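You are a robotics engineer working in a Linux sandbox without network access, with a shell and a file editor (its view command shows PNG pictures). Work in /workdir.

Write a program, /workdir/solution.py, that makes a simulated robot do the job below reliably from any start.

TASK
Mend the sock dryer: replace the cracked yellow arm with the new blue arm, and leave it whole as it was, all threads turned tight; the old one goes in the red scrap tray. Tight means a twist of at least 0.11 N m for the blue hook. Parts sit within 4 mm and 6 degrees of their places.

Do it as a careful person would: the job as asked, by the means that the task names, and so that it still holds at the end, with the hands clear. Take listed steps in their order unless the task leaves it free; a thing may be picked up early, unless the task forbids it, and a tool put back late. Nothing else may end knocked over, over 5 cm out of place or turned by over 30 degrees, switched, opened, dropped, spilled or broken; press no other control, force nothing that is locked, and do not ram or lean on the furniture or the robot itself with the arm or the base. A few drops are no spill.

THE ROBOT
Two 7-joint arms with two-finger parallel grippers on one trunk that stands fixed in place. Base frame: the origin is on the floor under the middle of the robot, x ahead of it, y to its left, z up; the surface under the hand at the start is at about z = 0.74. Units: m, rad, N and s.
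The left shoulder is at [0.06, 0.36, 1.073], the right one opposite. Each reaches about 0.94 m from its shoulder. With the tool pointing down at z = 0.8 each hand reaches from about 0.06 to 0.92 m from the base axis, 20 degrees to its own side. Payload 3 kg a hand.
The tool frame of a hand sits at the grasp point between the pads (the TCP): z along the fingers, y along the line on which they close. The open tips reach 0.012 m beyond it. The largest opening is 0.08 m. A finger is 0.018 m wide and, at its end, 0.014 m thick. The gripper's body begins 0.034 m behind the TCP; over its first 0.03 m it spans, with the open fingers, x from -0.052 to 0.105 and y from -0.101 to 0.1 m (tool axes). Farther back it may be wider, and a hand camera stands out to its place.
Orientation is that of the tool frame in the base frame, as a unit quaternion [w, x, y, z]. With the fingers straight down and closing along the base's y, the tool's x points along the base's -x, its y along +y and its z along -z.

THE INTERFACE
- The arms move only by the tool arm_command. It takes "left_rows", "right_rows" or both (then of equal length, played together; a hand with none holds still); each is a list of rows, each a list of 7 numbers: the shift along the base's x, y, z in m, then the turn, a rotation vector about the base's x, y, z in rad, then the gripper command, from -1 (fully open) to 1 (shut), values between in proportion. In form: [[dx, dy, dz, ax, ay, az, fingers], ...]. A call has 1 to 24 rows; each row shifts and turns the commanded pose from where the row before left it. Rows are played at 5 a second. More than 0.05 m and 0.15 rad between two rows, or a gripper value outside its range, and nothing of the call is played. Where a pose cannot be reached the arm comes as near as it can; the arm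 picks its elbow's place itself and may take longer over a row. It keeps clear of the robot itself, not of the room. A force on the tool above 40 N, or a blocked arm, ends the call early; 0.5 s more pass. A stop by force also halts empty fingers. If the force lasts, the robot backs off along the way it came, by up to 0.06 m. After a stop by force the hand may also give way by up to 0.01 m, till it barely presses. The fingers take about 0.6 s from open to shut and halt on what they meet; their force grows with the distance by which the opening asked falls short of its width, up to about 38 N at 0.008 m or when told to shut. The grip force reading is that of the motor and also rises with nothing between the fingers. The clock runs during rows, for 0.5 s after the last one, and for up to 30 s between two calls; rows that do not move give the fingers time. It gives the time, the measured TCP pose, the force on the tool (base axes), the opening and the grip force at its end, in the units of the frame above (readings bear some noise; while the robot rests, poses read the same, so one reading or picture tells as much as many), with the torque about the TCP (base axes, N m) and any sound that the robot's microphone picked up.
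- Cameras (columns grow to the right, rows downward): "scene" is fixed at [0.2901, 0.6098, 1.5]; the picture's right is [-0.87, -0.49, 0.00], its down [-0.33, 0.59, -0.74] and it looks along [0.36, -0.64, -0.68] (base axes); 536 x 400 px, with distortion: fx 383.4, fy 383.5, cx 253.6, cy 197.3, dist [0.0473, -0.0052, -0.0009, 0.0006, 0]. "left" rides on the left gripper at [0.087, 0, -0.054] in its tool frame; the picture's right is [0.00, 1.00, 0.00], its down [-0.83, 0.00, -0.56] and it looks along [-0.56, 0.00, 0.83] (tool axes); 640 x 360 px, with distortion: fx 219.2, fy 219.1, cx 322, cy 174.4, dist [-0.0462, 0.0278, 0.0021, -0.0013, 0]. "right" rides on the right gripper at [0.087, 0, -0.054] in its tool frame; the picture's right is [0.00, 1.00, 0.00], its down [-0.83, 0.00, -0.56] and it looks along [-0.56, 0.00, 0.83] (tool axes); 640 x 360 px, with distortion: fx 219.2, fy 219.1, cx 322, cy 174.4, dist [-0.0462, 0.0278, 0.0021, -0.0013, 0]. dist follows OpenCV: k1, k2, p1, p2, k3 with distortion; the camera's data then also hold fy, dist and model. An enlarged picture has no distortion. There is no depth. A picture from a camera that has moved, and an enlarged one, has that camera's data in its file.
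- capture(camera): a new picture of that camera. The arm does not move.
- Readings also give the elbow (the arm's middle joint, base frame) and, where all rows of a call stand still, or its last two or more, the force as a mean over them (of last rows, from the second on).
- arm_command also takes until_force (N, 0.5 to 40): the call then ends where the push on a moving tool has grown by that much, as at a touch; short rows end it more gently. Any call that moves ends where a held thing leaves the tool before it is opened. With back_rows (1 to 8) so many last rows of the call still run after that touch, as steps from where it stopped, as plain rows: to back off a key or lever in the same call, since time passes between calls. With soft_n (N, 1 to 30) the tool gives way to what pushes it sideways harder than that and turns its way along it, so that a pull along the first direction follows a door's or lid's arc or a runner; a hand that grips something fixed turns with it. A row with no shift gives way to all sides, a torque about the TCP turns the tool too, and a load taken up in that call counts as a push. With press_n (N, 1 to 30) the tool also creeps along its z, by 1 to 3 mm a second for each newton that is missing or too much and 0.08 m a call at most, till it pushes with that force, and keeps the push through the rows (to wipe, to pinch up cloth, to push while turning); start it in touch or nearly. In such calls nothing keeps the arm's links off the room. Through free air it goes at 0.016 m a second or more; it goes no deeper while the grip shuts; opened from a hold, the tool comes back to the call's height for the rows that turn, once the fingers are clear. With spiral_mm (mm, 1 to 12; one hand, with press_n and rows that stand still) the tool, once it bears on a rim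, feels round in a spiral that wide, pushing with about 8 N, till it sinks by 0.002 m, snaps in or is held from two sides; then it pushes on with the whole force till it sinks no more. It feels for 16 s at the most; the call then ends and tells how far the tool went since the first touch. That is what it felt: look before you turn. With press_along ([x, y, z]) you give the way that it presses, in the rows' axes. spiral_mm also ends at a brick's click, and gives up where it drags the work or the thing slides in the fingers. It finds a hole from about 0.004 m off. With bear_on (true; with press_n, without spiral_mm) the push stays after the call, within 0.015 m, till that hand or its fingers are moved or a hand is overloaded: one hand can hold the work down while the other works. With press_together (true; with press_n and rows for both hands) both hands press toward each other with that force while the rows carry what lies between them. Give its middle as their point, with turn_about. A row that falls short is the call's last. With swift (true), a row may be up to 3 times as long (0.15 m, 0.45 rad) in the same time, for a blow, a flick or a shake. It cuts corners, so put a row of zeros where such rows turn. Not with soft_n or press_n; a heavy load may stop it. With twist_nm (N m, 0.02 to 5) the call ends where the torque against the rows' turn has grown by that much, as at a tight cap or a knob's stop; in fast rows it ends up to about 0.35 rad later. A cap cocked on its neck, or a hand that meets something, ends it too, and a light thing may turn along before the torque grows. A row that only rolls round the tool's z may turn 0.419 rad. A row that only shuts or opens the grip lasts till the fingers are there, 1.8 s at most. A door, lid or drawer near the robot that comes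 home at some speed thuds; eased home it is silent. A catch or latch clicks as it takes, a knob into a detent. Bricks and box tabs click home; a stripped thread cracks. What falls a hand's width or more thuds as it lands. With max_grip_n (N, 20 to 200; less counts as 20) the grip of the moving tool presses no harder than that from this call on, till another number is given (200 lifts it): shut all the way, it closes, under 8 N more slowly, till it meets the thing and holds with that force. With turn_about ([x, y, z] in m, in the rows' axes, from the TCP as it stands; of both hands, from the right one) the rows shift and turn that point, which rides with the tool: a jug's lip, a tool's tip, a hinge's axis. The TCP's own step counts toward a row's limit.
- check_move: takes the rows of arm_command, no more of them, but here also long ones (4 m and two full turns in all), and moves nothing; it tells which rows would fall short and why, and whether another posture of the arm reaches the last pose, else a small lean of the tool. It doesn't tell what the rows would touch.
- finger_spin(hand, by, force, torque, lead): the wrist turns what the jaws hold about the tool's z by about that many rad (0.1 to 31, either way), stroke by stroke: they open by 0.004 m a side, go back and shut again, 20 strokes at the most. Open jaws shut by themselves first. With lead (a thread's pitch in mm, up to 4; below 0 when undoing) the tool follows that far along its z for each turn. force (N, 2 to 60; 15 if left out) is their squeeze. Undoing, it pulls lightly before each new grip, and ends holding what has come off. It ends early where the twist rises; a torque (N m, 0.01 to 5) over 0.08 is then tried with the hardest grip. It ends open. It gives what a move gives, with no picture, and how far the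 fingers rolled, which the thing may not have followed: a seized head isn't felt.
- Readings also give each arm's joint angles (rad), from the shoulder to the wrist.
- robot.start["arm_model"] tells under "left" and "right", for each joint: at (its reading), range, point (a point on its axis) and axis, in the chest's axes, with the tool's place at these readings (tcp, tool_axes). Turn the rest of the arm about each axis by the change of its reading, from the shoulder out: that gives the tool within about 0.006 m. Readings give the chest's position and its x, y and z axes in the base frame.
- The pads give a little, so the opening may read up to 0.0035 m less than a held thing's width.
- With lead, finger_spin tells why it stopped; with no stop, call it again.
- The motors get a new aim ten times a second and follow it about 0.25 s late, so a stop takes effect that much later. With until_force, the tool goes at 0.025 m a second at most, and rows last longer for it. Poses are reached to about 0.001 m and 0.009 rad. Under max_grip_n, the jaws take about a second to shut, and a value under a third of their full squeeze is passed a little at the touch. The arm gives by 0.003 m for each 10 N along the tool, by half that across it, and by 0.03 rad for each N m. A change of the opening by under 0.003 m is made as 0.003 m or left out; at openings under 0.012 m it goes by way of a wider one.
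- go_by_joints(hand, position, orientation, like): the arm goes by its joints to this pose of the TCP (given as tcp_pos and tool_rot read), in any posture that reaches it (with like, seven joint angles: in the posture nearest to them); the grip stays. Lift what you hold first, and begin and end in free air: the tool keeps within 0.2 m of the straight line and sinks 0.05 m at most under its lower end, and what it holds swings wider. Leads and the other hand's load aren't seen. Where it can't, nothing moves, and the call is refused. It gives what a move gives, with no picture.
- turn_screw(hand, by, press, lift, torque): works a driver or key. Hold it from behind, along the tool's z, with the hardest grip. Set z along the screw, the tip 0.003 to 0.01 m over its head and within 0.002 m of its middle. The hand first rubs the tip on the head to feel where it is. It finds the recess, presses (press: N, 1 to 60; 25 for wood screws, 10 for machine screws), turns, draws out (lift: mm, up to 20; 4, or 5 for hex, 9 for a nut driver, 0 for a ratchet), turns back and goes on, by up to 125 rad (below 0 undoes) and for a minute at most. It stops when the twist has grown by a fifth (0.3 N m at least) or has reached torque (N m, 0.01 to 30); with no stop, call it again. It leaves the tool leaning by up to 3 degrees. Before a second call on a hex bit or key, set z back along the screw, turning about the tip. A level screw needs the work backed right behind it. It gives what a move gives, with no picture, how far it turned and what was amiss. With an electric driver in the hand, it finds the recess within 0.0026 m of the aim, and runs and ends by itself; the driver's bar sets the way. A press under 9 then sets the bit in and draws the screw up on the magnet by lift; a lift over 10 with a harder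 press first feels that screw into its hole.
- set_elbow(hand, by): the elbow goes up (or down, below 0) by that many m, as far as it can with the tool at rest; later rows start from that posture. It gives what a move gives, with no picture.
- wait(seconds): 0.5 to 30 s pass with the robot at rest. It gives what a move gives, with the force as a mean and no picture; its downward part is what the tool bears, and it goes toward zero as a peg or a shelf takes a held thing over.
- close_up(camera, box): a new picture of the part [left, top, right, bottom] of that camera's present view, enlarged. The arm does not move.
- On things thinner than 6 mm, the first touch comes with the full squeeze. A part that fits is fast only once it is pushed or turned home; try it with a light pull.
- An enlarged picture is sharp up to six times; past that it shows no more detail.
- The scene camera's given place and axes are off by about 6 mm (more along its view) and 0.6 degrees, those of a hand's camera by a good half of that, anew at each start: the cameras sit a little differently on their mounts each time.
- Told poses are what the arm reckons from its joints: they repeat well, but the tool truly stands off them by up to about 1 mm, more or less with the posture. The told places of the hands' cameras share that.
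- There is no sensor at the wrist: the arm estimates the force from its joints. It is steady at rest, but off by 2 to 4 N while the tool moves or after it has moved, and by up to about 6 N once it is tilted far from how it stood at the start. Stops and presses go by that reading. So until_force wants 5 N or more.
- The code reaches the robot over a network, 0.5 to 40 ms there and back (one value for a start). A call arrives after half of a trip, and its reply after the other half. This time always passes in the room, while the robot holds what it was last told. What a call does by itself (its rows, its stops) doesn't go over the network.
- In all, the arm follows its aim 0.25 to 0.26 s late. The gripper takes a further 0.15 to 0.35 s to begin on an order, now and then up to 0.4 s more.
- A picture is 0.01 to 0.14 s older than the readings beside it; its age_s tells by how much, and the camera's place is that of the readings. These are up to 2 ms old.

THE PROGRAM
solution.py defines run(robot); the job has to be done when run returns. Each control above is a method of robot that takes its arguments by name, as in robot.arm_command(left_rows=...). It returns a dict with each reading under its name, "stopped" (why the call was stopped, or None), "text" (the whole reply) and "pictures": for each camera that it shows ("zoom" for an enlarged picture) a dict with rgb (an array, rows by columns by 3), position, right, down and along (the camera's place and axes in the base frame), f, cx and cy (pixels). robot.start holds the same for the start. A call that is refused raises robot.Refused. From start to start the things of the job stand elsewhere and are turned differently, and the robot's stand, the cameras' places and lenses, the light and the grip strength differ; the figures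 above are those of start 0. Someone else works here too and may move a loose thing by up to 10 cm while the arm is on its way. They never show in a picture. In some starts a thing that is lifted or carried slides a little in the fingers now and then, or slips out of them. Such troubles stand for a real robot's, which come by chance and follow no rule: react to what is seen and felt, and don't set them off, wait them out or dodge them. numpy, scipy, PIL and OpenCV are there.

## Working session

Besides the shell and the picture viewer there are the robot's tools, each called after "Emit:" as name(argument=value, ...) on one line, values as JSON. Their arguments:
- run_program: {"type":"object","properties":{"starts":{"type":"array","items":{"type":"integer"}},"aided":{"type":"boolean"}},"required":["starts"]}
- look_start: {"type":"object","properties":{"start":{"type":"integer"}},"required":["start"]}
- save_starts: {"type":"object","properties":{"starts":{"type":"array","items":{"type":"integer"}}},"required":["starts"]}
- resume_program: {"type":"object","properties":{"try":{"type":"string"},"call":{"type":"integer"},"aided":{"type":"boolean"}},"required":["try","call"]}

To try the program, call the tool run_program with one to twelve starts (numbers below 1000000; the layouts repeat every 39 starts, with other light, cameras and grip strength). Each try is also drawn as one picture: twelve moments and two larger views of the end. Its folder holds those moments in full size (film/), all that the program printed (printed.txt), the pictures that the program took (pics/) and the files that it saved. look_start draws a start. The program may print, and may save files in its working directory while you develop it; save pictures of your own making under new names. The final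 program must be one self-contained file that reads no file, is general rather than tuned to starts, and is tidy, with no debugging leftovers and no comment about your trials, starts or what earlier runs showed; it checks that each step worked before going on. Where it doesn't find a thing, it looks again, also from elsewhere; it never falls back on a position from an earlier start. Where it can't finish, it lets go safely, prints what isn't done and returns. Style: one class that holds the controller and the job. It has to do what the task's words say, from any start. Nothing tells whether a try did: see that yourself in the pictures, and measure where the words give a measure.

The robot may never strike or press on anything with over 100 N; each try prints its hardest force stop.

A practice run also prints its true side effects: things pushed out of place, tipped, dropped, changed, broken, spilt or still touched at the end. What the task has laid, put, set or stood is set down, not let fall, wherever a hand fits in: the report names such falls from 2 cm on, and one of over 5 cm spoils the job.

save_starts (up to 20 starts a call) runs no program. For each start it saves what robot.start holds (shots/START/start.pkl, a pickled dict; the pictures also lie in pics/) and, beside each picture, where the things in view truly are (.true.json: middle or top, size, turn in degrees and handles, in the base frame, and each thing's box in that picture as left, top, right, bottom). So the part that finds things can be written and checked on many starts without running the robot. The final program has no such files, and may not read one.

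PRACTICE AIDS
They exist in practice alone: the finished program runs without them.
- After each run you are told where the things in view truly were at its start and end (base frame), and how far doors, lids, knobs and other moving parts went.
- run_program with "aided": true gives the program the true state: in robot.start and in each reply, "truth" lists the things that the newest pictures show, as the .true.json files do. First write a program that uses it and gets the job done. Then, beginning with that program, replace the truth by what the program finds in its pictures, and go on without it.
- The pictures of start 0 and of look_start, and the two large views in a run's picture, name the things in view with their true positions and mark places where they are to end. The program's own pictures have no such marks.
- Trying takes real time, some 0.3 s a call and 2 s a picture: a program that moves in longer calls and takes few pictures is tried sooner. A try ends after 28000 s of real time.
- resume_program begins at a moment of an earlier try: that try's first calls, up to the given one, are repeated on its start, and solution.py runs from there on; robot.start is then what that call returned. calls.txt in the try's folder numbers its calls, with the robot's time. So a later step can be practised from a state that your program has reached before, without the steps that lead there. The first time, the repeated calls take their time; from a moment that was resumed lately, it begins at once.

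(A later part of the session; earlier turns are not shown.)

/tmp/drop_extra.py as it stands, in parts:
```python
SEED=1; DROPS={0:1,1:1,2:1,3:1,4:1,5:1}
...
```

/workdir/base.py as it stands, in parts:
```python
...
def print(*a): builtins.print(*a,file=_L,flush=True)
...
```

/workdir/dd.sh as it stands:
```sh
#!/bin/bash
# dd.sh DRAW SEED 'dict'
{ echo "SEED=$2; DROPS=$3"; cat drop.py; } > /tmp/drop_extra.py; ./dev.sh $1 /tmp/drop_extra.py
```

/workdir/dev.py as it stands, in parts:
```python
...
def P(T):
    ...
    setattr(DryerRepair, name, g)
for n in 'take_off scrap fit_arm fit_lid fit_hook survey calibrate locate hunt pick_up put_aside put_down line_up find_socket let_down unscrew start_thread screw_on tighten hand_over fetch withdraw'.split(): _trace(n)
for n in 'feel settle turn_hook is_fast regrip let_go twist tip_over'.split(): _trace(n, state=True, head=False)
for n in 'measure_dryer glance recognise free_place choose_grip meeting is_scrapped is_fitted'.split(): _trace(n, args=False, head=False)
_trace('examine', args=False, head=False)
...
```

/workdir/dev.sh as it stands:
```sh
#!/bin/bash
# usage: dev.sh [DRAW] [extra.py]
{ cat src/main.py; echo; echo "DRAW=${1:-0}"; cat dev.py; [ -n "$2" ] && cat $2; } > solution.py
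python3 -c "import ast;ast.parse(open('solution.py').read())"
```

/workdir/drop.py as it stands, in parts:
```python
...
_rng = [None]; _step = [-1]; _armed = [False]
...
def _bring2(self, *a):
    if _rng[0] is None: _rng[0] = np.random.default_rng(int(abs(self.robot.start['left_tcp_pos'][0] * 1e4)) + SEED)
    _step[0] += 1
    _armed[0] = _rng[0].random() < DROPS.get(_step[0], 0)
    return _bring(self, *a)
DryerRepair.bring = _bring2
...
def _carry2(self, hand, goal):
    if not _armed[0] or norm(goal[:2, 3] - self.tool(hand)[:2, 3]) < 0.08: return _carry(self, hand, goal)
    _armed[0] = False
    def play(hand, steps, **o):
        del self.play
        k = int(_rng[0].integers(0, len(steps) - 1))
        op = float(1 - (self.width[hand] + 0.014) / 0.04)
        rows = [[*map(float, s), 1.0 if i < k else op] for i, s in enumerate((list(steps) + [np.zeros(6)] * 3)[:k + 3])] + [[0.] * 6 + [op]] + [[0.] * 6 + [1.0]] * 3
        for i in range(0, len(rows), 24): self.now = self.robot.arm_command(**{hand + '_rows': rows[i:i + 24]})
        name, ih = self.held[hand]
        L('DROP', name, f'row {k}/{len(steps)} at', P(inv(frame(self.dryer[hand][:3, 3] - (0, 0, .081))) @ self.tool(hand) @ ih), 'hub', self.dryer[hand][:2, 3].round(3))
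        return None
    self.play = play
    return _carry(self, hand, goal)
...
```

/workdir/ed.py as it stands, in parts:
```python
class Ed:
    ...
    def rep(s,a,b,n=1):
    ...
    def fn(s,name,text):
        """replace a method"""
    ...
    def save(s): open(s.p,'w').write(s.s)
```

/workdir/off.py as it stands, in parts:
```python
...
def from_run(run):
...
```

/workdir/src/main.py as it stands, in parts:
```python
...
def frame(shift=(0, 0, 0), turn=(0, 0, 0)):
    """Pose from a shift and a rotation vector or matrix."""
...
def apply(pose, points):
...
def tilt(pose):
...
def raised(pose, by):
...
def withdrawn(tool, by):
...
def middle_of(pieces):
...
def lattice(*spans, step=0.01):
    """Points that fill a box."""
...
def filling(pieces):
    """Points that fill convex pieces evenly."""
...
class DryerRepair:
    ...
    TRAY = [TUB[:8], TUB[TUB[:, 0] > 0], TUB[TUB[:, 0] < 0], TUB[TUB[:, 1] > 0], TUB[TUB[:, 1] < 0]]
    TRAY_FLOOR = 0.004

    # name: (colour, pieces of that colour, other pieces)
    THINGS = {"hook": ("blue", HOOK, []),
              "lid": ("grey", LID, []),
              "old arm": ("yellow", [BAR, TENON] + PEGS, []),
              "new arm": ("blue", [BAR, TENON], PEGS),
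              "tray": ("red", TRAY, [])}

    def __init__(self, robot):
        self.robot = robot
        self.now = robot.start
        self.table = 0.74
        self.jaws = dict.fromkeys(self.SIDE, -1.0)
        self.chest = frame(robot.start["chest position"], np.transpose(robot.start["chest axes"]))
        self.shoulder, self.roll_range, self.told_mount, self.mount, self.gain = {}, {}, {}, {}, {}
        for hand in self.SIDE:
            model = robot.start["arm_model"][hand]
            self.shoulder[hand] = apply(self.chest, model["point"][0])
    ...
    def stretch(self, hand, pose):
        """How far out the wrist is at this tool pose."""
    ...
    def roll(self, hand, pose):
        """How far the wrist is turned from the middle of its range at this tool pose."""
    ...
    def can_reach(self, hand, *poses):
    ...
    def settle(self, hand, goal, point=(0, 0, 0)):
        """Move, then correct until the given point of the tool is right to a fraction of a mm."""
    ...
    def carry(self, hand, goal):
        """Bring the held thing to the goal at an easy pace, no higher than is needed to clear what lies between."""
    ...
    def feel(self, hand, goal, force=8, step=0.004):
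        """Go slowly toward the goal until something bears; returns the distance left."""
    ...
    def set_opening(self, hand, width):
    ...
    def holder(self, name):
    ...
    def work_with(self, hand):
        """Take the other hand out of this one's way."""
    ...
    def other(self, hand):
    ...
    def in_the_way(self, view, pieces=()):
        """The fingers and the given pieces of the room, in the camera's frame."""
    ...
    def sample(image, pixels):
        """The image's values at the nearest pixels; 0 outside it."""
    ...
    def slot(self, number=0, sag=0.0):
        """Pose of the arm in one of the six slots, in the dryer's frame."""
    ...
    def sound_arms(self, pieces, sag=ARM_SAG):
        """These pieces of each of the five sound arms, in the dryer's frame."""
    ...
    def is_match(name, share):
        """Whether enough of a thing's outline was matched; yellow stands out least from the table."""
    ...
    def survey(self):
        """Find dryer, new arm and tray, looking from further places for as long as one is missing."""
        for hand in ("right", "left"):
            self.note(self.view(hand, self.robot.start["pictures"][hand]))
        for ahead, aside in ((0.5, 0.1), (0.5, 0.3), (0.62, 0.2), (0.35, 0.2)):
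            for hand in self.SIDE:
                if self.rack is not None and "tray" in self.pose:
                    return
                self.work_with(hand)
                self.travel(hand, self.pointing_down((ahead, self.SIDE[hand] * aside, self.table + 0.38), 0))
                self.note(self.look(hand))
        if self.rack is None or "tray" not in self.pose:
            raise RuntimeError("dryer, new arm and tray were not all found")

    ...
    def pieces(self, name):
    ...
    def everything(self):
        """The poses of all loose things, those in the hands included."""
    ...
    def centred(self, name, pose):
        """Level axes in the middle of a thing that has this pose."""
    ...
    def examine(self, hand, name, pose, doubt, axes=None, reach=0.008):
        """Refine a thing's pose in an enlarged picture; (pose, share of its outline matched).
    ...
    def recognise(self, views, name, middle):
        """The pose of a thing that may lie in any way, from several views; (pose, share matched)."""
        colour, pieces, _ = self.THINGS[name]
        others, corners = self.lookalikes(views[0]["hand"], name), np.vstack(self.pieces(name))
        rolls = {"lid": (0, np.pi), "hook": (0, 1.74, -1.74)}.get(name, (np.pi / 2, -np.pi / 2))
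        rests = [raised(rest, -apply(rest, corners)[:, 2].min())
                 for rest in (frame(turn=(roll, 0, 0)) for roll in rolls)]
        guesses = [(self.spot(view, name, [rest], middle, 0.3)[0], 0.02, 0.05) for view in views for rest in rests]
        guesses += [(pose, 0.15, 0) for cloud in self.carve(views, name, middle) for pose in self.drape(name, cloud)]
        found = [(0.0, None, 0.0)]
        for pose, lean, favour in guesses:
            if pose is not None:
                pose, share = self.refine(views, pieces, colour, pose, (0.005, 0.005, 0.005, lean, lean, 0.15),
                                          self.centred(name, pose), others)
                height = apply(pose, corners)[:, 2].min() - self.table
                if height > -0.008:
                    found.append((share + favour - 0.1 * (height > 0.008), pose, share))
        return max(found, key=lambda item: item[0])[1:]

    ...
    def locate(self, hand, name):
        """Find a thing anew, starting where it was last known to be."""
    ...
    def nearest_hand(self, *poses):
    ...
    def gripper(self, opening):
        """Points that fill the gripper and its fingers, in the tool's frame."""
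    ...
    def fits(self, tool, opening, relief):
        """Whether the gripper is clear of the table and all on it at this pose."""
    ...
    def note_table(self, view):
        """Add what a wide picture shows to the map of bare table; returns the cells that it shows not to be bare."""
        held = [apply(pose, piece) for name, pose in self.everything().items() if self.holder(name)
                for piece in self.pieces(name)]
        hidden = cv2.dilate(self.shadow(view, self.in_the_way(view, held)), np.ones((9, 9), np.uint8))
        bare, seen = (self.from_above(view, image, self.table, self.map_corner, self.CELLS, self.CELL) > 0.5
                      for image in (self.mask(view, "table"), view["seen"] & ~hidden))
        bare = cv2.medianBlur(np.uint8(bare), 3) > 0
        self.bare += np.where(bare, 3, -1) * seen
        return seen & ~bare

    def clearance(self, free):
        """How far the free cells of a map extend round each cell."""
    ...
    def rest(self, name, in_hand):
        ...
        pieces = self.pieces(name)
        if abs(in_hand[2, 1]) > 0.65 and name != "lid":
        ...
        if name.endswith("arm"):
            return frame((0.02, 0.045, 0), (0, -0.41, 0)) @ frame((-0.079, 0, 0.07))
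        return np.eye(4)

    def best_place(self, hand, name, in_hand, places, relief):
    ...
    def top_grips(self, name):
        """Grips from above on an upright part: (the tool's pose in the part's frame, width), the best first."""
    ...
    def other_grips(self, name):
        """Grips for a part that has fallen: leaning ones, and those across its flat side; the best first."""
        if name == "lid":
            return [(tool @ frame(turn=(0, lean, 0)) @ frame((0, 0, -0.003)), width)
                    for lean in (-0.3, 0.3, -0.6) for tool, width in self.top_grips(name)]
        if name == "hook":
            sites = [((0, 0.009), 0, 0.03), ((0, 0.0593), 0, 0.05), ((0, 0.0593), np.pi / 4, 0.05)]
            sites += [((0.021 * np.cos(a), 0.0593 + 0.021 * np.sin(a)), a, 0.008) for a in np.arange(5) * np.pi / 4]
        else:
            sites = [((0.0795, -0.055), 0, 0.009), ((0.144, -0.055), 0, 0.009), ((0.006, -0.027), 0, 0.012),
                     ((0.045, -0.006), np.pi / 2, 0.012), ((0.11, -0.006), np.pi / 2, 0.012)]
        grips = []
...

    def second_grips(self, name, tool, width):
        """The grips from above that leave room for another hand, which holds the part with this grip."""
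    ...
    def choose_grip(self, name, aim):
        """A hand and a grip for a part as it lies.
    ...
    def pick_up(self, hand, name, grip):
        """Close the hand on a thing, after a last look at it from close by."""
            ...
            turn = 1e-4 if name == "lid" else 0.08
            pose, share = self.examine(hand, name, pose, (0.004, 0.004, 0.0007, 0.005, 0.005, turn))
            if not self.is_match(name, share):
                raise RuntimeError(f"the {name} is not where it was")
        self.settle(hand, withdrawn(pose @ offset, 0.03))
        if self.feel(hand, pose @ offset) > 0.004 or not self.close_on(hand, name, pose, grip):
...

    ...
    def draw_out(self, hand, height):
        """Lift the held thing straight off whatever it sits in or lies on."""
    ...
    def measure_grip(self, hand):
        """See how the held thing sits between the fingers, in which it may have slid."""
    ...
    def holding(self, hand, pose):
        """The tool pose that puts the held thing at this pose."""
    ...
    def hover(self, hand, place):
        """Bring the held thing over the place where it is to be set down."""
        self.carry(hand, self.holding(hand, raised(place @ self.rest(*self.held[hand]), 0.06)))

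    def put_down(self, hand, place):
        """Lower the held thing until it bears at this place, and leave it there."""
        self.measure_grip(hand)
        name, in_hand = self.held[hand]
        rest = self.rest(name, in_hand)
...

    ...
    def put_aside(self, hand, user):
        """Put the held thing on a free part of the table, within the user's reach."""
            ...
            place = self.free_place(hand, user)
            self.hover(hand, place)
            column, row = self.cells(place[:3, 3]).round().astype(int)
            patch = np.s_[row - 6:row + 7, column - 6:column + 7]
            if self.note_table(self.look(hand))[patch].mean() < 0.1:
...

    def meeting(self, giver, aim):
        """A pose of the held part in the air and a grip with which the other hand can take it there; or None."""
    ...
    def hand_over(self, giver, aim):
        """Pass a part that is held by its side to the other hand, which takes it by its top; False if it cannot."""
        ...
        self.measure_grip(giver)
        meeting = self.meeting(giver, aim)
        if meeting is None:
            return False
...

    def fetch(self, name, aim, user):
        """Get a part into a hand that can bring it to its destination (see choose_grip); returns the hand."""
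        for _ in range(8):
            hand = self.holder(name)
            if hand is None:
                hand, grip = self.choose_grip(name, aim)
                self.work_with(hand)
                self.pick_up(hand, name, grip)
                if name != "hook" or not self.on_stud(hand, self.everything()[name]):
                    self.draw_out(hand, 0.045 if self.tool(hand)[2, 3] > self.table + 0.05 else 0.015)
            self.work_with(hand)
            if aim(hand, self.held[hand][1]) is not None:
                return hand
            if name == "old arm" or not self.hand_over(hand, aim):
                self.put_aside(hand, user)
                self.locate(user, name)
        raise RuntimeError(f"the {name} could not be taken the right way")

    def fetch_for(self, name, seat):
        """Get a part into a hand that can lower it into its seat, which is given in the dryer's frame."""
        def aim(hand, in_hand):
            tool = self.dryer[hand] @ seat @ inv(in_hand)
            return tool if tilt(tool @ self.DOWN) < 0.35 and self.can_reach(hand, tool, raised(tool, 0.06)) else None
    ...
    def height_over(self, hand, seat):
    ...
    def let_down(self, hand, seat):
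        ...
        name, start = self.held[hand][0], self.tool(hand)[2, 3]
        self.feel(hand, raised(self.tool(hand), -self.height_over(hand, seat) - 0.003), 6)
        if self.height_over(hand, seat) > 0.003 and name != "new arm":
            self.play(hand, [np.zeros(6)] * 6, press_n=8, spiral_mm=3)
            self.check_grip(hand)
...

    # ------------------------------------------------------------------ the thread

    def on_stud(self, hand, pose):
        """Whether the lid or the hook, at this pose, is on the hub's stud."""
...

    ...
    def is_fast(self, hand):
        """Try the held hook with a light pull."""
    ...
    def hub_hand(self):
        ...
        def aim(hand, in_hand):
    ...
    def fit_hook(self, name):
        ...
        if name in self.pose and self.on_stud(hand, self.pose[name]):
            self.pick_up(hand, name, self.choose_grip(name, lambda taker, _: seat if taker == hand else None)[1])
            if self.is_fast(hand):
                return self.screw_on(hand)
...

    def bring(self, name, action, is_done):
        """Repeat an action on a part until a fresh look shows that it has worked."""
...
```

View /workdir/m.png

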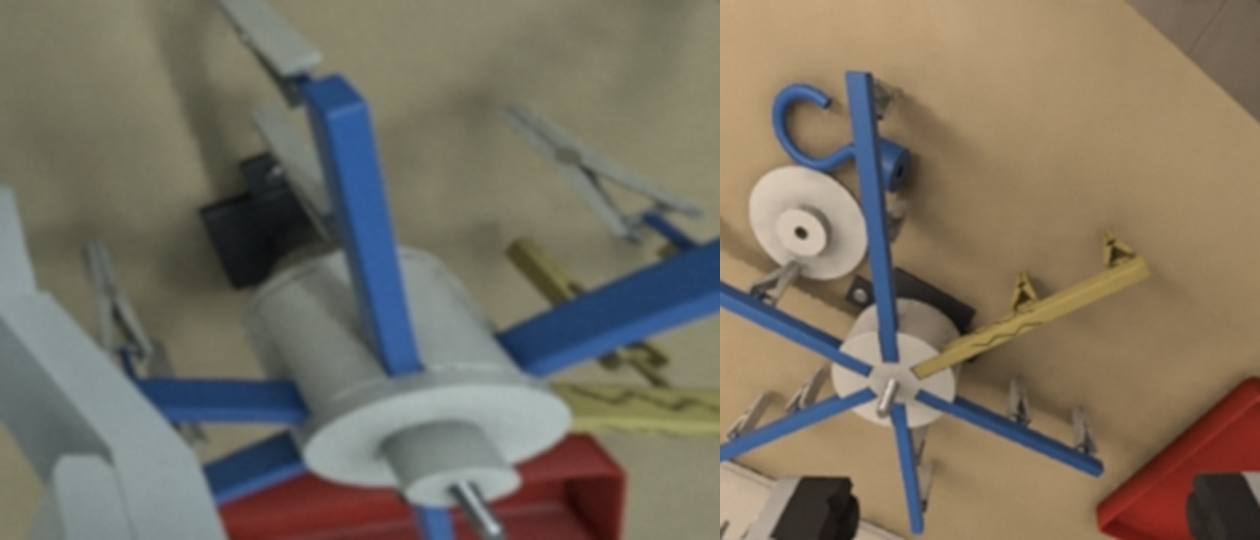

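```bash
cd /workdir && cat ed.py && cat > /tmp/e.py <<'E'
from ed import Ed
e=Ed()
# A: hover check
e.rep('''            self.hover(hand, place)
            column, row =''','''            self.hover(hand, place)
            self.measure_grip(hand)
            column, row =''')
e.rep('''self.in_the_way(view, held)), np.ones((9, 9), np.uint8))''','''self.in_the_way(view, held)), np.ones((15, 15), np.uint8))''')
e.rep('''        """Lower the held thing until it bears at this place, and leave it there."""
        self.measure_grip(hand)
''','''        """Lower the held thing until it bears at this place, and leave it there."""
''')
e.rep('''            self.hover(hand, place)
            before = self.pose["tray"]''','''            self.hover(hand, place)
            self.measure_grip(hand)
            before = self.pose["tray"]''')
e.rep('''            self.hover(hand, place)
            self.measure_grip(hand)
            column''','''            self.hover(hand, place)
            column''')
e.rep('''            self.hover(hand, place)
            self.measure_grip(hand)
            before''','''            self.hover(hand, place)
            before''')
e.rep('''        self.carry(hand, self.holding(hand, raised(place @ self.rest(*self.held[hand]), 0.06)))
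''','''        self.carry(hand, self.holding(hand, raised(place @ self.rest(*self.held[hand]), 0.06)))
        self.measure_grip(hand)
''')
# B: rests on top of the star
e.rep('''        rests = [raised(rest, -apply(rest, corners)[:, 2].min())
                 for rest in (frame(turn=(roll, 0, 0)) for roll in rolls)]
''','''        rests = [raised(rest, level - apply(rest, corners)[:, 2].min())
                 for rest in (frame(turn=(roll, 0, 0)) for roll in rolls) for level in (0, self.HUB_HEIGHT)]
''')
# C: close look
e.rep('''            pose, share = self.examine(hand, name, pose, (0.004, 0.004, 0.0007, 0.005, 0.005, turn))
            if not self.is_match(name, share):
                raise RuntimeError(f"the {name} is not where it was")
''','''            seen, share = self.examine(hand, name, pose, (0.004, 0.004, 0.0007, 0.005, 0.005, turn))
            if self.is_match(name, share) and norm(apply(seen - pose, middle_of(self.pieces(name)))) < 0.015:
                pose = seen
            elif not (name.endswith("arm") and 0.2 < share < 0.55):    # from close by, an arm's sides mirror the table
                raise RuntimeError(f"the {name} is not where it was")
''')
# seating of the new arm
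e.rep('''        self.feel(hand, raised(self.tool(hand), -self.height_over(hand, seat) - 0.003), 6)
        if self.height_over(hand, seat) > 0.003 and name != "new arm":
''','''        goal = raised(self.tool(hand), -self.height_over(hand, seat) - 0.003)
        self.feel(hand, goal, 6)
        if name == "new arm" and self.height_over(hand, seat) > 0.0005:
            self.feel(hand, goal, 12)
        elif self.height_over(hand, seat) > 0.003:
''')
# chord grips
e.rep('''        """Grips for a part that has fallen: leaning ones, and those across its flat side; the best first."""
        if name == "lid":
            return [(tool @ frame(turn=(0, lean, 0)) @ frame((0, 0, -0.003)), width)
                    for lean in (-0.3, 0.3, -0.6) for tool, width in self.top_grips(name)]
''','''        """Grips for a part that has fallen: leaning ones, and those across its flat side; the best first.

        A lid that lies upside down is as wide as the jaws, so it is taken across a chord.
        """
        if name == "lid":
            chords = [frame(turn=(0, 0, turn)) @ frame((x, 0, 0.001), (0, lean, 0))
                      for lean in (-0.5, 0.5) for x in (0.023, -0.023) for turn in np.arange(16) * np.pi / 8]
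            return [(withdrawn(tool @ frame(turn=(0, lean, 0)), 0.003), width) for lean in (-0.3, 0.3, -0.6)
                    for tool, width in self.top_grips(name)] + [(tool, 0.074) for tool in chords]
''')
e.rep('''            return frame((0.02, 0.045, 0), (0, -0.41, 0)) @ frame((-0.079, 0, 0.07))
        return np.eye(4)
''','''            return frame((0.02, 0.045, 0), (0, -0.41, 0)) @ frame((-0.079, 0, 0.07))
        return np.eye(4) if in_hand[2, 2] < 0 else frame((0, 0, self.LID_HEIGHT), (np.pi, 0, 0))
''')
e.rep('''        self.work_with(hand)
        self.set_opening(hand, 0.08)
        views = []''','''        self.work_with(hand)
        if hand not in self.held:
            self.set_opening(hand, 0.08)
        views = []''')
e.fn('choose_grip','''    def choose_grip(self, name, aim=lambda hand, in_hand: in_hand):
        """A hand and a grip for a part as it lies, or None if neither hand can get at it.

        aim(hand, in_hand) is None if that hand cannot bring the part to its destination when it holds it like
        that. Failing a grip with which it can, one is chosen that allows a hand-over, and failing that any.
        """
        pose = self.pose[name]
        choices = []
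        for hand in self.SIDE:
            relief = self.relief(hand, [name])
            for order, grips in enumerate((self.top_grips(name), self.other_grips(name))):
                for number, (offset, width) in enumerate(grips):
                    tool, rank = pose @ offset, number if order or name.endswith("arm") else 0
                    if tilt(tool @ self.DOWN) < 0.9 and all(
                            self.fits(withdrawn(tool, by), min(width + self.PLAY, 0.08), relief) for by in (0, 0.055)):
                        cost = self.stretch(hand, tool) + 0.03 * abs(self.roll(hand, tool))
                        choices.append(((order, rank // (1 + 31 * order), cost), hand, (offset, width)))
        choices.sort(key=lambda choice: choice[0])
        takers = [hand for hand in self.SIDE
                  if any(aim(hand, inv(offset)) is not None for offset, _ in self.top_grips(name))]
        tests = (lambda hand, grip: aim(hand, inv(grip[0])) is not None,
                 lambda hand, grip: self.other(hand) in takers and self.meeting(hand, name, *grip, aim),
                 lambda hand, grip: self.meeting(hand, name, *grip, aim),
                 lambda hand, grip: True)
        for test in tests:
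            for _, hand, grip in choices:
                if self.can_reach(hand, pose @ grip[0], withdrawn(pose @ grip[0], 0.055)) and test(hand, grip):
                    return hand, grip
        return None
''')
e.fn('meeting','''    def meeting(self, giver, name, first, width, aim):
        """For a part held with this grip: a pose in the air and a grip for the other hand to take it with; or None."""
        taker, relief = self.other(giver), self.relief(giver)
        at = (min(self.dryer[giver][0, 3] - 0.14, 0.58), 0, self.table + 0.26)
        for grip in sorted(self.second_grips(name, first, width), key=lambda grip: aim(taker, inv(grip[0])) is None):
            a, b = first[:3, 2], grip[0][:3, 2]
            upright = Rotation.align_vectors([(0, 0, -1), (0, self.SIDE[taker], 0)], [a + b, a - b])[0].as_matrix()
            for yaw, lean in sorted(lattice((-0.9, 0.9), (-0.3, 0.3), step=0.3), key=norm):
                pose = frame(at, (0, 0, yaw)) @ frame(turn=(lean, 0, 0)) @ frame(turn=upright) @ frame(-grip[0][:3, 3])
                tools = {giver: pose @ first, taker: pose @ grip[0]}
                if all(self.fits(tool, 0.08, relief) and self.can_reach(hand, tool, withdrawn(tool, 0.12))
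                       for hand, tool in tools.items()):
                    return pose, grip
        return None
''')
e.rep('''        meeting = self.meeting(giver, aim)
''','''        meeting = self.meeting(giver, name, inv(self.held[giver][1]), self.width[giver], aim)
''')
e.fn('fetch','''    def fetch(self, name, aim, user):
        """Get a part into a hand that can bring it to its destination (see choose_grip); returns the hand."""
        for _ in range(8):
            hand = self.holder(name)
            if hand is None:
                choice = self.choose_grip(name, aim)
                if choice is None:
                    self.rake_out(name)
                    continue
                hand, grip = choice
                self.work_with(hand)
                self.pick_up(hand, name, grip)
                if name != "hook" or not self.on_stud(hand, self.everything()[name]):
                    self.draw_out(hand, 0.045 if self.tool(hand)[2, 3] > self.table + 0.05 else 0.015)
            self.work_with(hand)
            if aim(hand, self.held[hand][1]) is not None:
                return hand
            if not self.hand_over(hand, aim):
                self.put_aside(hand, user)
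                self.locate(user, name)
        raise RuntimeError(f"the {name} could not be taken the right way")
''')
e.rep('''    # ------------------------------------------------------------------ the thread
''','''    # ------------------------------------------------------------------ raking

    def clear_cells(self, relief, points):
        """The map cells to which points, given about the origin, can be shifted without meeting anything."""
        clear, tops = np.ones(relief.shape, bool), np.ceil((relief - self.table) / 0.002 - 0.01) * 0.002
        for top in np.unique(tops)[1:]:
            footprint = np.zeros((121, 121), np.float32)
            columns, rows = (points[points[:, 2] < self.table + top, :2] / self.CELL + 60).round().astype(int).T
            footprint[rows, columns] = 1
            clear &= cv2.filter2D(np.float32(tops == top), -1, footprint) < 0.5
        return clear

    def pushed(self, hand, name, level, pusher, tracks):
        """How a part slides when a round pusher of this radius follows each track at this level.

        Yields, step by step, the part's middle and turn for each track, and whether it is jammed.
        """
        points = apply(self.pose[name], filling(self.pieces(name)))
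        middle = points[:, :2].mean(0)
        inertia = points[:, :2].var(0).sum()
        columns, rows = ((points[points[:, 2] > level, :2] - middle) * 1000 + 170).round().astype(int).T
        empty = np.ones((341, 341), bool)
        empty[rows, columns] = False
        nearness = cv2.GaussianBlur(np.maximum(0.06 - ndimage.distance_transform_edt(empty) / 1000, 0), (0, 0), 1)
        uphill = np.gradient(nearness, axis=1) + 1j * np.gradient(nearness, axis=0)
        place, turn = np.full(len(tracks), complex(*middle)), np.zeros(len(tracks))

        def contact(disc, radius):
            local = (disc - place) * np.exp(-1j * turn)
            pixels = np.c_[local.real, local.imag] * 1000 + 170
            way = self.sample(uphill, pixels)
            return np.maximum(self.sample(nearness, pixels) + radius - 0.06, 0), way / (abs(way) + 1e-9), local

        dryer = self.dryer[hand]
        posts = [(complex(*apply(dryer, peg.mean(0))[:2]), 0.006) for peg in self.sound_arms(self.PEGS[1::2])]
        posts = [post for post in posts + [(complex(*dryer[:2, 3]), 0.042)] if contact(*post)[0][0] < 0.002]
        for at in tracks.T:
            for disc in [(at, pusher)] + posts:
                depth, way, local = contact(*disc)
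                lever = (local.conj() * way).imag
                slide = depth / (1 + lever ** 2 / inertia)
                place, turn = place + slide * way * np.exp(1j * turn), turn + slide * lever / inertia
            yield np.c_[place.real, place.imag], turn, contact(at, pusher)[0] > 0.004

    def plan_stroke(self, hand, rake, in_hand, name):
        """The straight stroke of an upright rake that best brings a part into the open, or None.

        Returns the rake's poses at its two ends and the pose at which the part is expected.
        """
        pose, hub = self.pose[name], self.dryer[hand][:2, 3]
        level = self.table + (0.01 if name == "lid" and tilt(pose) < 0.2 else 0.004)
        tip, radius = self.RAKES[rake]
        yaws = np.arange(24) * np.pi / 12
        stances = [frame((0, 0, level), (0, 0, yaw)) @ frame(-np.array(tip)) for yaw in yaws]
        body = np.vstack([filling(self.pieces(rake)), apply(inv(in_hand), self.gripper(0.01))])
        reliefs = self.relief(hand, [rake]), self.relief(hand, [rake, name])
        lands, passes = (np.array([self.clear_cells(relief, apply(stance, body)) for stance in stances])
                         for relief in reliefs)
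        middle = apply(pose, filling(self.pieces(name)))[:, :2].mean(0)
        for number, stance in enumerate(stances):
            lands[number] &= self.can_reach(hand, frame(np.r_[middle, 0]) @ stance @ inv(in_hand))
        size = 21 if name.endswith("arm") else 12
        starts = self.cells(middle).round() + lattice((-size, size), (-size, size), step=1)
        ways = np.exp(1j * np.arange(16) * np.pi / 8)
        tracks = (starts @ (1, 1j))[:, None, None] + ways[:, None] * np.arange(50) * 0.6
        columns, rows = tracks.real.round().astype(int), tracks.imag.round().astype(int)
        lengths = np.array([(np.cumprod(free[rows, columns], axis=2) * land[rows[..., :1], columns[..., :1]]).sum(2)
                            for land, free in zip(lands, passes)]).reshape(len(yaws), -1)
        tracks = tracks.reshape(-1, 50) * self.CELL + complex(*self.map_corner)
        gap = self.clearance(reliefs[1] < self.table + 0.002)
        room = self.clearance(cv2.morphologyEx(np.uint8(self.bare > 0), cv2.MORPH_CLOSE, np.ones((41, 41))))

        def worth(places):
            cells = self.cells(places)
            return (np.minimum(self.sample(gap, cells), 0.11) + 0.4 * np.minimum(norm(places - hub, axis=-1), 0.21)
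                    - 3 * np.maximum(0.055 - self.sample(room, cells), 0))

        going, longest = np.ones(len(tracks), bool), lengths.max(0)
        gains, ends = np.zeros(len(tracks)), np.zeros((len(tracks), 4))
        for step, (places, turns, jammed) in enumerate(self.pushed(hand, name, level, radius, tracks)):
            going &= ~jammed & (step < longest)
            gain = worth(places) - worth(middle) - 0.0001 * step
            better = going & (gain > gains)
            gains[better], ends[better] = gain[better], np.c_[places, turns, np.full(len(turns), step)][better]
        near = ndimage.uniform_filter(gains.reshape(2 * size + 1, 2 * size + 1, -1), (3, 3, 1)).ravel()
        for best in np.argsort(-np.minimum(gains, 2 * near) - 2 * near)[:200]:
            *place, turn, step = ends[best]
            for number in np.argsort(-lengths[:, best], kind="stable")[:3]:
                stroke = [frame((at.real, at.imag, 0)) @ stances[number] for at in tracks[best, [0, int(step)]]]
                tools = [end @ inv(in_hand) for end in stroke]
                if (gains[best] > 0.012 and lengths[number, best] > step
                        and self.can_reach(hand, *tools, raised(tools[0], 0.1))):
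                    return *stroke, frame((*place, 0), (0, 0, turn)) @ frame((*-middle, 0)) @ pose
        return None

    def draw_rake(self, hand, name):
        """Make one stroke with the held rake; False if there is none that would help."""
        stroke = self.plan_stroke(hand, *self.held[hand], name)
        if stroke is None:
            return False
        start, end, expected = stroke
        self.carry(hand, self.holding(hand, raised(start, 0.1)))
        self.measure_grip(hand)
        self.settle(hand, self.holding(hand, raised(start, 0.09)))
        short = self.feel(hand, self.holding(hand, start), 6)
        if short < 0.006:
            self.feel(hand, self.holding(hand, raised(end, short)), 7)
            self.pose[name] = expected
        self.draw_out(hand, 0.09)
        return True

    def rake_out(self, name):
        """Draw a part that no hand can get at from under the dryer, with the hook or the old arm for a rake."""
        hub = self.dryer[self.hub_hand()]
        rakes = [rake for rake in self.RAKES
                 if rake != name and norm((self.pose[rake] - hub)[:2, 3]) > 0.1 and self.choose_grip(rake)]
        hands = sorted(self.SIDE, key=lambda hand: self.stretch(hand, self.pose[name]))
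        rake, raker = next(((rake, hand) for rake in rakes for hand in hands
                            if self.plan_stroke(hand, rake, inv(self.top_grips(rake)[0][0]), name)), (None, None))
        if rake is None:
            raise LookupError(f"neither hand can get at the {name}")
        try:
            self.locate(self.nearest_hand(self.pose[rake]), rake)
            self.fetch(rake, lambda hand, in_hand: in_hand if hand == raker and in_hand[2, 2] < -0.9 else None, raker)
            for _ in range(6):
                if not self.draw_rake(raker, name):
                    break
                self.locate(raker, name)
                if self.choose_grip(name):
                    break
        except RuntimeError as trouble:
            print(f"Trouble: {trouble}.")
        self.bring(rake, *((self.take_off, self.is_aside) if rake == "hook" else (self.scrap, self.is_scrapped)))
        self.locate(raker, name)

    # ------------------------------------------------------------------ the thread
''')
e.rep('''              "tray": ("red", TRAY, [])}
''','''              "tray": ("red", TRAY, [])}
    # Parts that can serve as a rake: (lowest point, its radius)
    RAKES = {"hook": ((0, 0, 0), 0.015), "old arm": ((0.144, 0, -0.069), 0.005)}
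''')
e.rep('''            self.pick_up(hand, name, self.choose_grip(name, lambda taker, _: seat if taker == hand else None)[1])
            if self.is_fast(hand):''','''            hand = self.fetch(name, lambda taker, _: seat if taker == hand else None, hand)
            if self.is_fast(hand):''')
e.save()
E
./py /tmp/e.py && sed -i "s/hand_over fetch withdraw/hand_over fetch withdraw rake_out draw_rake/; s/choose_grip meeting is_scrapped/choose_grip plan_stroke is_scrapped/" dev.py && grep -n "def hover" -A6 src/main.py
```

```text
class Ed:
    def __init__(s,p='src/main.py'): s.p=p; s.s=open(p).read()
    def rep(s,a,b,n=1):
        assert s.s.count(a)==n,(s.s.count(a),a)
        s.s=s.s.replace(a,b)
    def fn(s,name,text):
        """replace a method"""
        import re
        a=s.s.index(f'    def {name}(')
        m=re.compile(r'\n\n(    def |    @|    # ---|\ndef )').search(s.s,a)
        s.s=s.s[:a]+text.strip('\n')+s.s[m.start():]
    def save(s): open(s.p,'w').write(s.s)
1214:    def hover(self, hand, place):
1215-        """Bring the held thing over the place where it is to be set down."""
1216-        self.carry(hand, self.holding(hand, raised(place @ self.rest(*self.held[hand]), 0.06)))
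1217-        self.measure_grip(hand)
1218-
1219-    def put_down(self, hand, place):
1220-        """Lower the held thing until it bears at this place, and leave it there."""
```

```bash
cd /workdir && cat > /tmp/r.py <<'E'
from off import *
import time,sys
from multiprocessing import Pool
def setup(run):
    j=from_run(run)
    j.bare[:]=-1
    hub=j.dryer['right'][:3,3]
    pl=j.map_corner+j.CELL*np.dstack(np.mgrid[:j.CELLS,:j.CELLS][::-1])
    j.bare[(pl[...,0]>hub[0]-.25)&(pl[...,0]<hub[0]+.17)&(abs(pl[...,1]-hub[1])<.6)]=3
    j.rack=frame(hub+(-.007-.0785,-.33,.011)); j.pose['tray']=frame(hub+(0,.34,-.081))
    return j,hub
def trial(a):
    run,name,seed=a
    j,hub=setup(run); rng=np.random.default_rng(seed)
    j.pose['old arm']=frame(hub+(.07,.33,-.072),(0,0,np.pi))@frame(turn=(np.pi/2,0,0))
    j.pose['hook']=frame(hub+(-.155,-.215,-.081)); j.pose['lid']=frame(hub+(-.157,.18,-.081))
    if name!='new arm': j.pose['new arm']=j.dryer['right']@j.slot(0,j.ARM_SAG)
    if name=='hook': j.pose['lid']=j.dryer['right']
    corners=np.vstack(j.pieces(name))
    for _ in range(500):
        roll={'lid':rng.choice([0,0,np.pi]),'hook':rng.choice([1.74,-1.74])}.get(name,rng.choice([1,-1])*np.pi/2)
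        T=frame(turn=(0,0,rng.uniform(0,6.3)))@frame(turn=(roll,0,0))
        c=apply(T,corners); r=rng.uniform(.07,.17); an=np.radians(rng.uniform(100,310))
        T=frame(np.r_[hub[:2]+r*np.array([np.cos(an),np.sin(an)])-middle_of([c])[:2],j.table-c[:,2].min()])@T
        pts=apply(T,filling(j.pieces(name))); hi=pts[pts[:,2]>j.table+.0085,:2]
        pegs=np.array([apply(j.dryer['right']@j.slot(k),p.mean(0))[:2] for k in range(name=='new arm',6) for p in j.PEGS[1::2]])
        if norm(hi[:,None]-pegs,axis=2).min()>.006 and norm(pts[:,:2]-hub[:2],axis=1).min()>.045: break
    j.pose[name]=T
    s=f'{run} {name} roll {roll:.1f} r {r:.3f} an {np.degrees(an):.0f}: '
    t0=time.process_time()
    if j.choose_grip(name): return s+'grip'
    hands=sorted(j.SIDE,key=lambda h:j.stretch(h,T))
    rake,hand=next(((rk,h) for rk in j.RAKES if rk!=name for h in hands if j.plan_stroke(h,rk,inv(j.top_grips(rk)[0][0]),name)),(None,None))
    if not rake: return s+'NO PLAN'
    s+=f'{rake} {hand} '; j.pose.pop(rake)
    for k in range(6):
        st=j.plan_stroke(hand,rake,inv(j.top_grips(rake)[0][0]),name)
        if st is None: return s+'STUCK'
        j.pose[name]=st[2]; s+=f'[{norm((st[1]-st[0])[:3,3])*1e3:.0f}->{norm(j.centred(name,st[2])[:2,3]-hub[:2])*1e3:.0f}]'
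        if j.choose_grip(name): return s+f' ok {time.process_time()-t0:.0f}s'
    return s+'FAIL'
if __name__=='__main__':
    cv2.setNumThreads(1)
    names=sys.argv[1].split(','); n=int(sys.argv[2])
    jobs=[(['032_start0','032_start15','032_start13'][k%3],nm,k) for nm in names for k in range(n)]
    with Pool(4) as p:
        for s in p.imap(trial,jobs): print(s,flush=True)
E
nproc; ls shots | tr '\n' ' '; time OMP_NUM_THREADS=1 ./py /tmp/r.py "lid,hook,new arm" 9
```

```text
2
0 1 10 11 12 13 14 15 16 17 18 19 2 20 21 22 23 24 25 26 27 28 29 3 30 31 32 33 34 35 36 37 38 39 4 5 6 7 8 9 032_start0 lid roll 0.0 r 0.156 an 107: hook left [66->211] ok 5s
032_start15 lid roll 0.0 r 0.165 an 165: hook right [144->249] ok 6s
032_start13 lid roll 0.0 r 0.113 an 241: hook right [123->211] ok 5s
032_start0 lid roll 3.1 r 0.128 an 120: hook left [84->204] ok 5s
032_start15 lid roll 0.0 r 0.087 an 283: hook right [30->111][144->240] ok 8s
032_start13 lid roll 0.0 r 0.113 an 305: NO PLAN
032_start0 lid roll 0.0 r 0.107 an 307: hook right [111->187] ok 5s
032_start15 lid roll 0.0 r 0.095 an 193: hook right [75->150][93->200][105->245] ok 11s
032_start13 lid roll 3.1 r 0.107 an 122: NO PLAN
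032_start0 hook roll -1.7 r 0.143 an 214: old arm right [60->155][63->179] ok 10s
032_start15 hook roll -1.7 r 0.165 an 165: old arm right [96->214] ok 7s
032_start13 hook roll -1.7 r 0.113 an 241: old arm right [123->205] ok 7s
032_start0 hook roll 1.7 r 0.128 an 120: old arm left [147->250] ok 7s
032_start15 hook roll 1.7 r 0.087 an 283: old arm right [30->96]STUCK
032_start13 hook roll -1.7 r 0.099 an 111: NO PLAN
032_start0 hook roll -1.7 r 0.124 an 122: old arm left [90->199] ok 7s
032_start15 hook roll 1.7 r 0.152 an 267: NO PLAN
032_start13 hook roll 1.7 r 0.107 an 122: old arm left [147->233] ok 7s
032_start0 new arm roll -1.6 r 0.143 an 214: hook right [45->141][147->169] ok 13s
032_start15 new arm roll -1.6 r 0.165 an 165: grip
032_start13 new arm roll 1.6 r 0.167 an 243: hook right [117->253] ok 8s
032_start0 new arm roll 1.6 r 0.128 an 120: grip
032_start15 new arm roll -1.6 r 0.167 an 295: grip
032_start13 new arm roll 1.6 r 0.099 an 111: hook left [84->159] ok 8s
032_start0 new arm roll 1.6 r 0.124 an 122: grip
032_start15 new arm roll -1.6 r 0.095 an 193: hook right [144->196] ok 8s
032_start13 new arm roll 1.6 r 0.107 an 122: grip
real	1m38.195s
user	3m11.289s
sys	0m1.168s
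```

```bash
cd /workdir && cat > /tmp/f.py <<'E'
import sys; sys.path.insert(0,'/tmp')
from r import *
for run in ('032_start0','032_start15','032_start13'):
  for at,tl in (((-.157,.18),0),((.05,-.21),0),((-.15,-.15),0.49),((-.19,0),0.49)):
    j,hub=setup(run)
    j.pose['old arm']=frame(hub+(.07,.33,-.072),(0,0,np.pi))@frame(turn=(np.pi/2,0,0))
    j.pose['hook']=frame(hub+(-.2,-.3,-.081)); j.pose['new arm']=j.dryer['right']@j.slot(0,j.ARM_SAG)
    T=frame(turn=(0,0,1.0))@frame(turn=(np.pi+tl,0,0)); c=apply(T,np.vstack(j.LID))
    j.pose['lid']=T=frame(np.r_[hub[:2]+at,j.table-c[:,2].min()])@T
    def aim(hand,in_hand):
        tool=j.dryer[hand]@inv(in_hand)
        return tool if tilt(tool@j.DOWN)<.35 and j.can_reach(hand,tool,raised(tool,.06)) else None
    t0=time.process_time(); ch=j.choose_grip('lid',aim)
    if not ch: print(run,at,'none'); continue
    m=j.meeting(ch[0],'lid',*ch[1],aim)
    print(run,at,tl,ch[0],P(T@ch[1][0]@j.DOWN),'| meet',m and (P(m[0]@ch[1][0]@j.DOWN),P(m[0]@m[1][0]@j.DOWN)),f'{time.process_time()-t0:.0f}s',flush=True)
E
OMP_NUM_THREADS=1 timeout 550 ./py /tmp/f.py
```

```text
032_start0 (-0.157, 0.18) 0 left [510.1 148.8 756.9 | -55.2 -28.6 0.0] | meet ('[539.6 27.8 1009.8 | -90.0 87.1 180.0]', '[539.6 0.0 999.9 | 167.8 -19.0 -56.4]') 0s
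032_start0 (0.05, -0.21) 0 right [735.1 -282.6 756.9 | 102.3 -28.6 -0.0] | meet ('[540.2 -23.6 1017.6 | -90.0 75.7 0.0]', '[540.2 0.0 999.9 | 174.1 21.8 74.6]') 0s
032_start0 (-0.15, -0.15) 0.49 right [508.9 -205.8 770.1 | 6.0 -7.5 19.6] | meet ('[540.2 -23.6 1017.6 | -90.0 75.7 0.0]', '[540.2 0.0 999.9 | 174.1 21.8 74.6]') 0s
032_start0 (-0.19, 0) 0.49 right [468.9 -55.8 770.1 | 6.0 -7.5 19.6] | meet ('[540.2 -23.6 1017.6 | -90.0 75.7 0.0]', '[540.2 0.0 999.9 | 174.1 21.8 74.6]') 0s
032_start15 (-0.157, 0.18) 0 left [510.2 48.6 756.8 | -55.2 -28.6 0.0] | meet ('[540.7 27.8 1009.7 | -90.0 87.1 180.0]', '[540.7 0.0 999.8 | 167.8 -19.0 -56.4]') 0s
032_start15 (0.05, -0.21) 0 right [735.2 -382.8 756.8 | 102.3 -28.6 -0.0] | meet ('[540.3 -23.6 1017.5 | -90.0 75.7 0.0]', '[540.3 0.0 999.8 | 174.1 21.8 74.6]') 0s
032_start15 (-0.15, -0.15) 0.49 right [509.0 -306.0 770.0 | 6.0 -7.5 19.6] | meet ('[540.3 -23.6 1017.5 | -90.0 75.7 0.0]', '[540.3 0.0 999.8 | 174.1 21.8 74.6]') 0s
032_start15 (-0.19, 0) 0.49 right [469.0 -156.0 770.0 | 6.0 -7.5 19.6] | meet ('[540.3 -23.6 1017.5 | -90.0 75.7 0.0]', '[540.3 0.0 999.8 | 174.1 21.8 74.6]') 0s
032_start13 (-0.157, 0.18) 0 right [601.2 233.9 756.0 | -10.2 -28.6 -0.0] | meet ('[580.0 -23.6 1016.7 | -90.0 75.7 0.0]', '[580.0 0.0 999.0 | 5.9 21.8 -74.6]') 0s
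032_start13 (0.05, -0.21) 0 right [853.4 -164.3 756.0 | -10.2 -28.6 -0.0] | meet ('[580.0 -12.2 972.1 | -90.0 75.7 0.0]', '[580.0 0.0 999.0 | 5.9 21.8 -74.6]') 0s
032_start13 (-0.15, -0.15) 0.49 right [609.5 -105.9 769.2 | 6.0 -7.5 19.6] | meet ('[587.0 -22.6 1016.7 | -72.8 75.7 0.0]', '[580.0 0.0 999.0 | -168.7 21.8 74.6]') 0s
032_start13 (-0.19, 0) 0.49 right [569.5 44.1 769.2 | 6.0 -7.5 19.6] | meet ('[587.0 -22.6 1016.7 | -72.8 75.7 0.0]', '[580.0 0.0 999.0 | -168.7 21.8 74.6]') 0s
```

```bash
cd /workdir && python - <<'E'
s=open('drop.py').read()
s=s.replace('''    _step[0] += 1
    _armed[0] = _rng[0].random() < DROPS.get(_step[0], 0)
''','''    step = {'take_off': 0 if a[0] == 'hook' else 1, 'scrap': 2, 'fit_arm': 3, 'fit_lid': 4, 'fit_hook': 5}[a[1].__name__]
    if step > _step[0]:
        _step[0] = step
        _armed[0] = a[0] if _rng[0].random() < DROPS.get(step, 0) else False
''')
s=s.replace("if not _armed[0] or norm","if _armed[0] != self.held[hand][0] or norm")
s=s.replace("        k = int(_rng[0].integers(0, len(steps) - 1))\n","""        k = int(_rng[0].integers(0, len(steps) - 1))
        if SEED >= 100:
            r = norm(self.tool(hand)[:2, 3] + np.cumsum(steps, 0)[:, :2] - self.dryer[hand][:2, 3], axis=1)
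            ks = np.nonzero((r > 0.03) & (r < 0.16))[0]
            if len(ks): k = int(_rng[0].choice(ks))
""")
open('drop.py','w').write(s)
E
grep -n "SEED=" runs/032_start0/solution.py 2>/dev/null; ./dd.sh 0 100 '{0:1,1:1}'; cat dr.py
```

```text
1695:SEED=1; DROPS={0:1,1:1,2:1,3:1,4:1,5:1}
"""summary of induced drops"""
import sys,re,glob
for f in sorted(glob.glob(f'runs/{sys.argv[1]}*/log.txt')):
    print(f.split('/')[1]); L=open(f).read().split('\n')
    for i,l in enumerate(L):
        if 'DROP' in l:
            hub=[float(v) for v in re.search(r'hub \[(.*?)\]',l)[1].split()]
            name=re.search(r'DROP (.*) row',l)[1]
            key={'hook':'blue hook','lid':'hub lid','old arm':'cracked yellow','new arm':'blue arm'}[name]
            t=next((m for m in L[i:i+40] if 'TRUTH '+key in m),None); r=next((m for m in L[i:] if 'recognise' in m),'')
            s=''
            if t:
                c=eval(re.search(r'\[.*\]',t)[0]); dx,dy=c[0]-hub[0],c[1]-hub[1]
                s=f'-> ({dx:.3f},{dy:.3f}) r={(dx*dx+dy*dy)**.5:.3f} z={c[2]-.74:.3f} '+t.split(']')[-1]
            print('  ',re.sub(r' +',' ',l.split('DROP')[1].split('hub')[0]),s,'| share',r.split(',')[-1].strip())
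```

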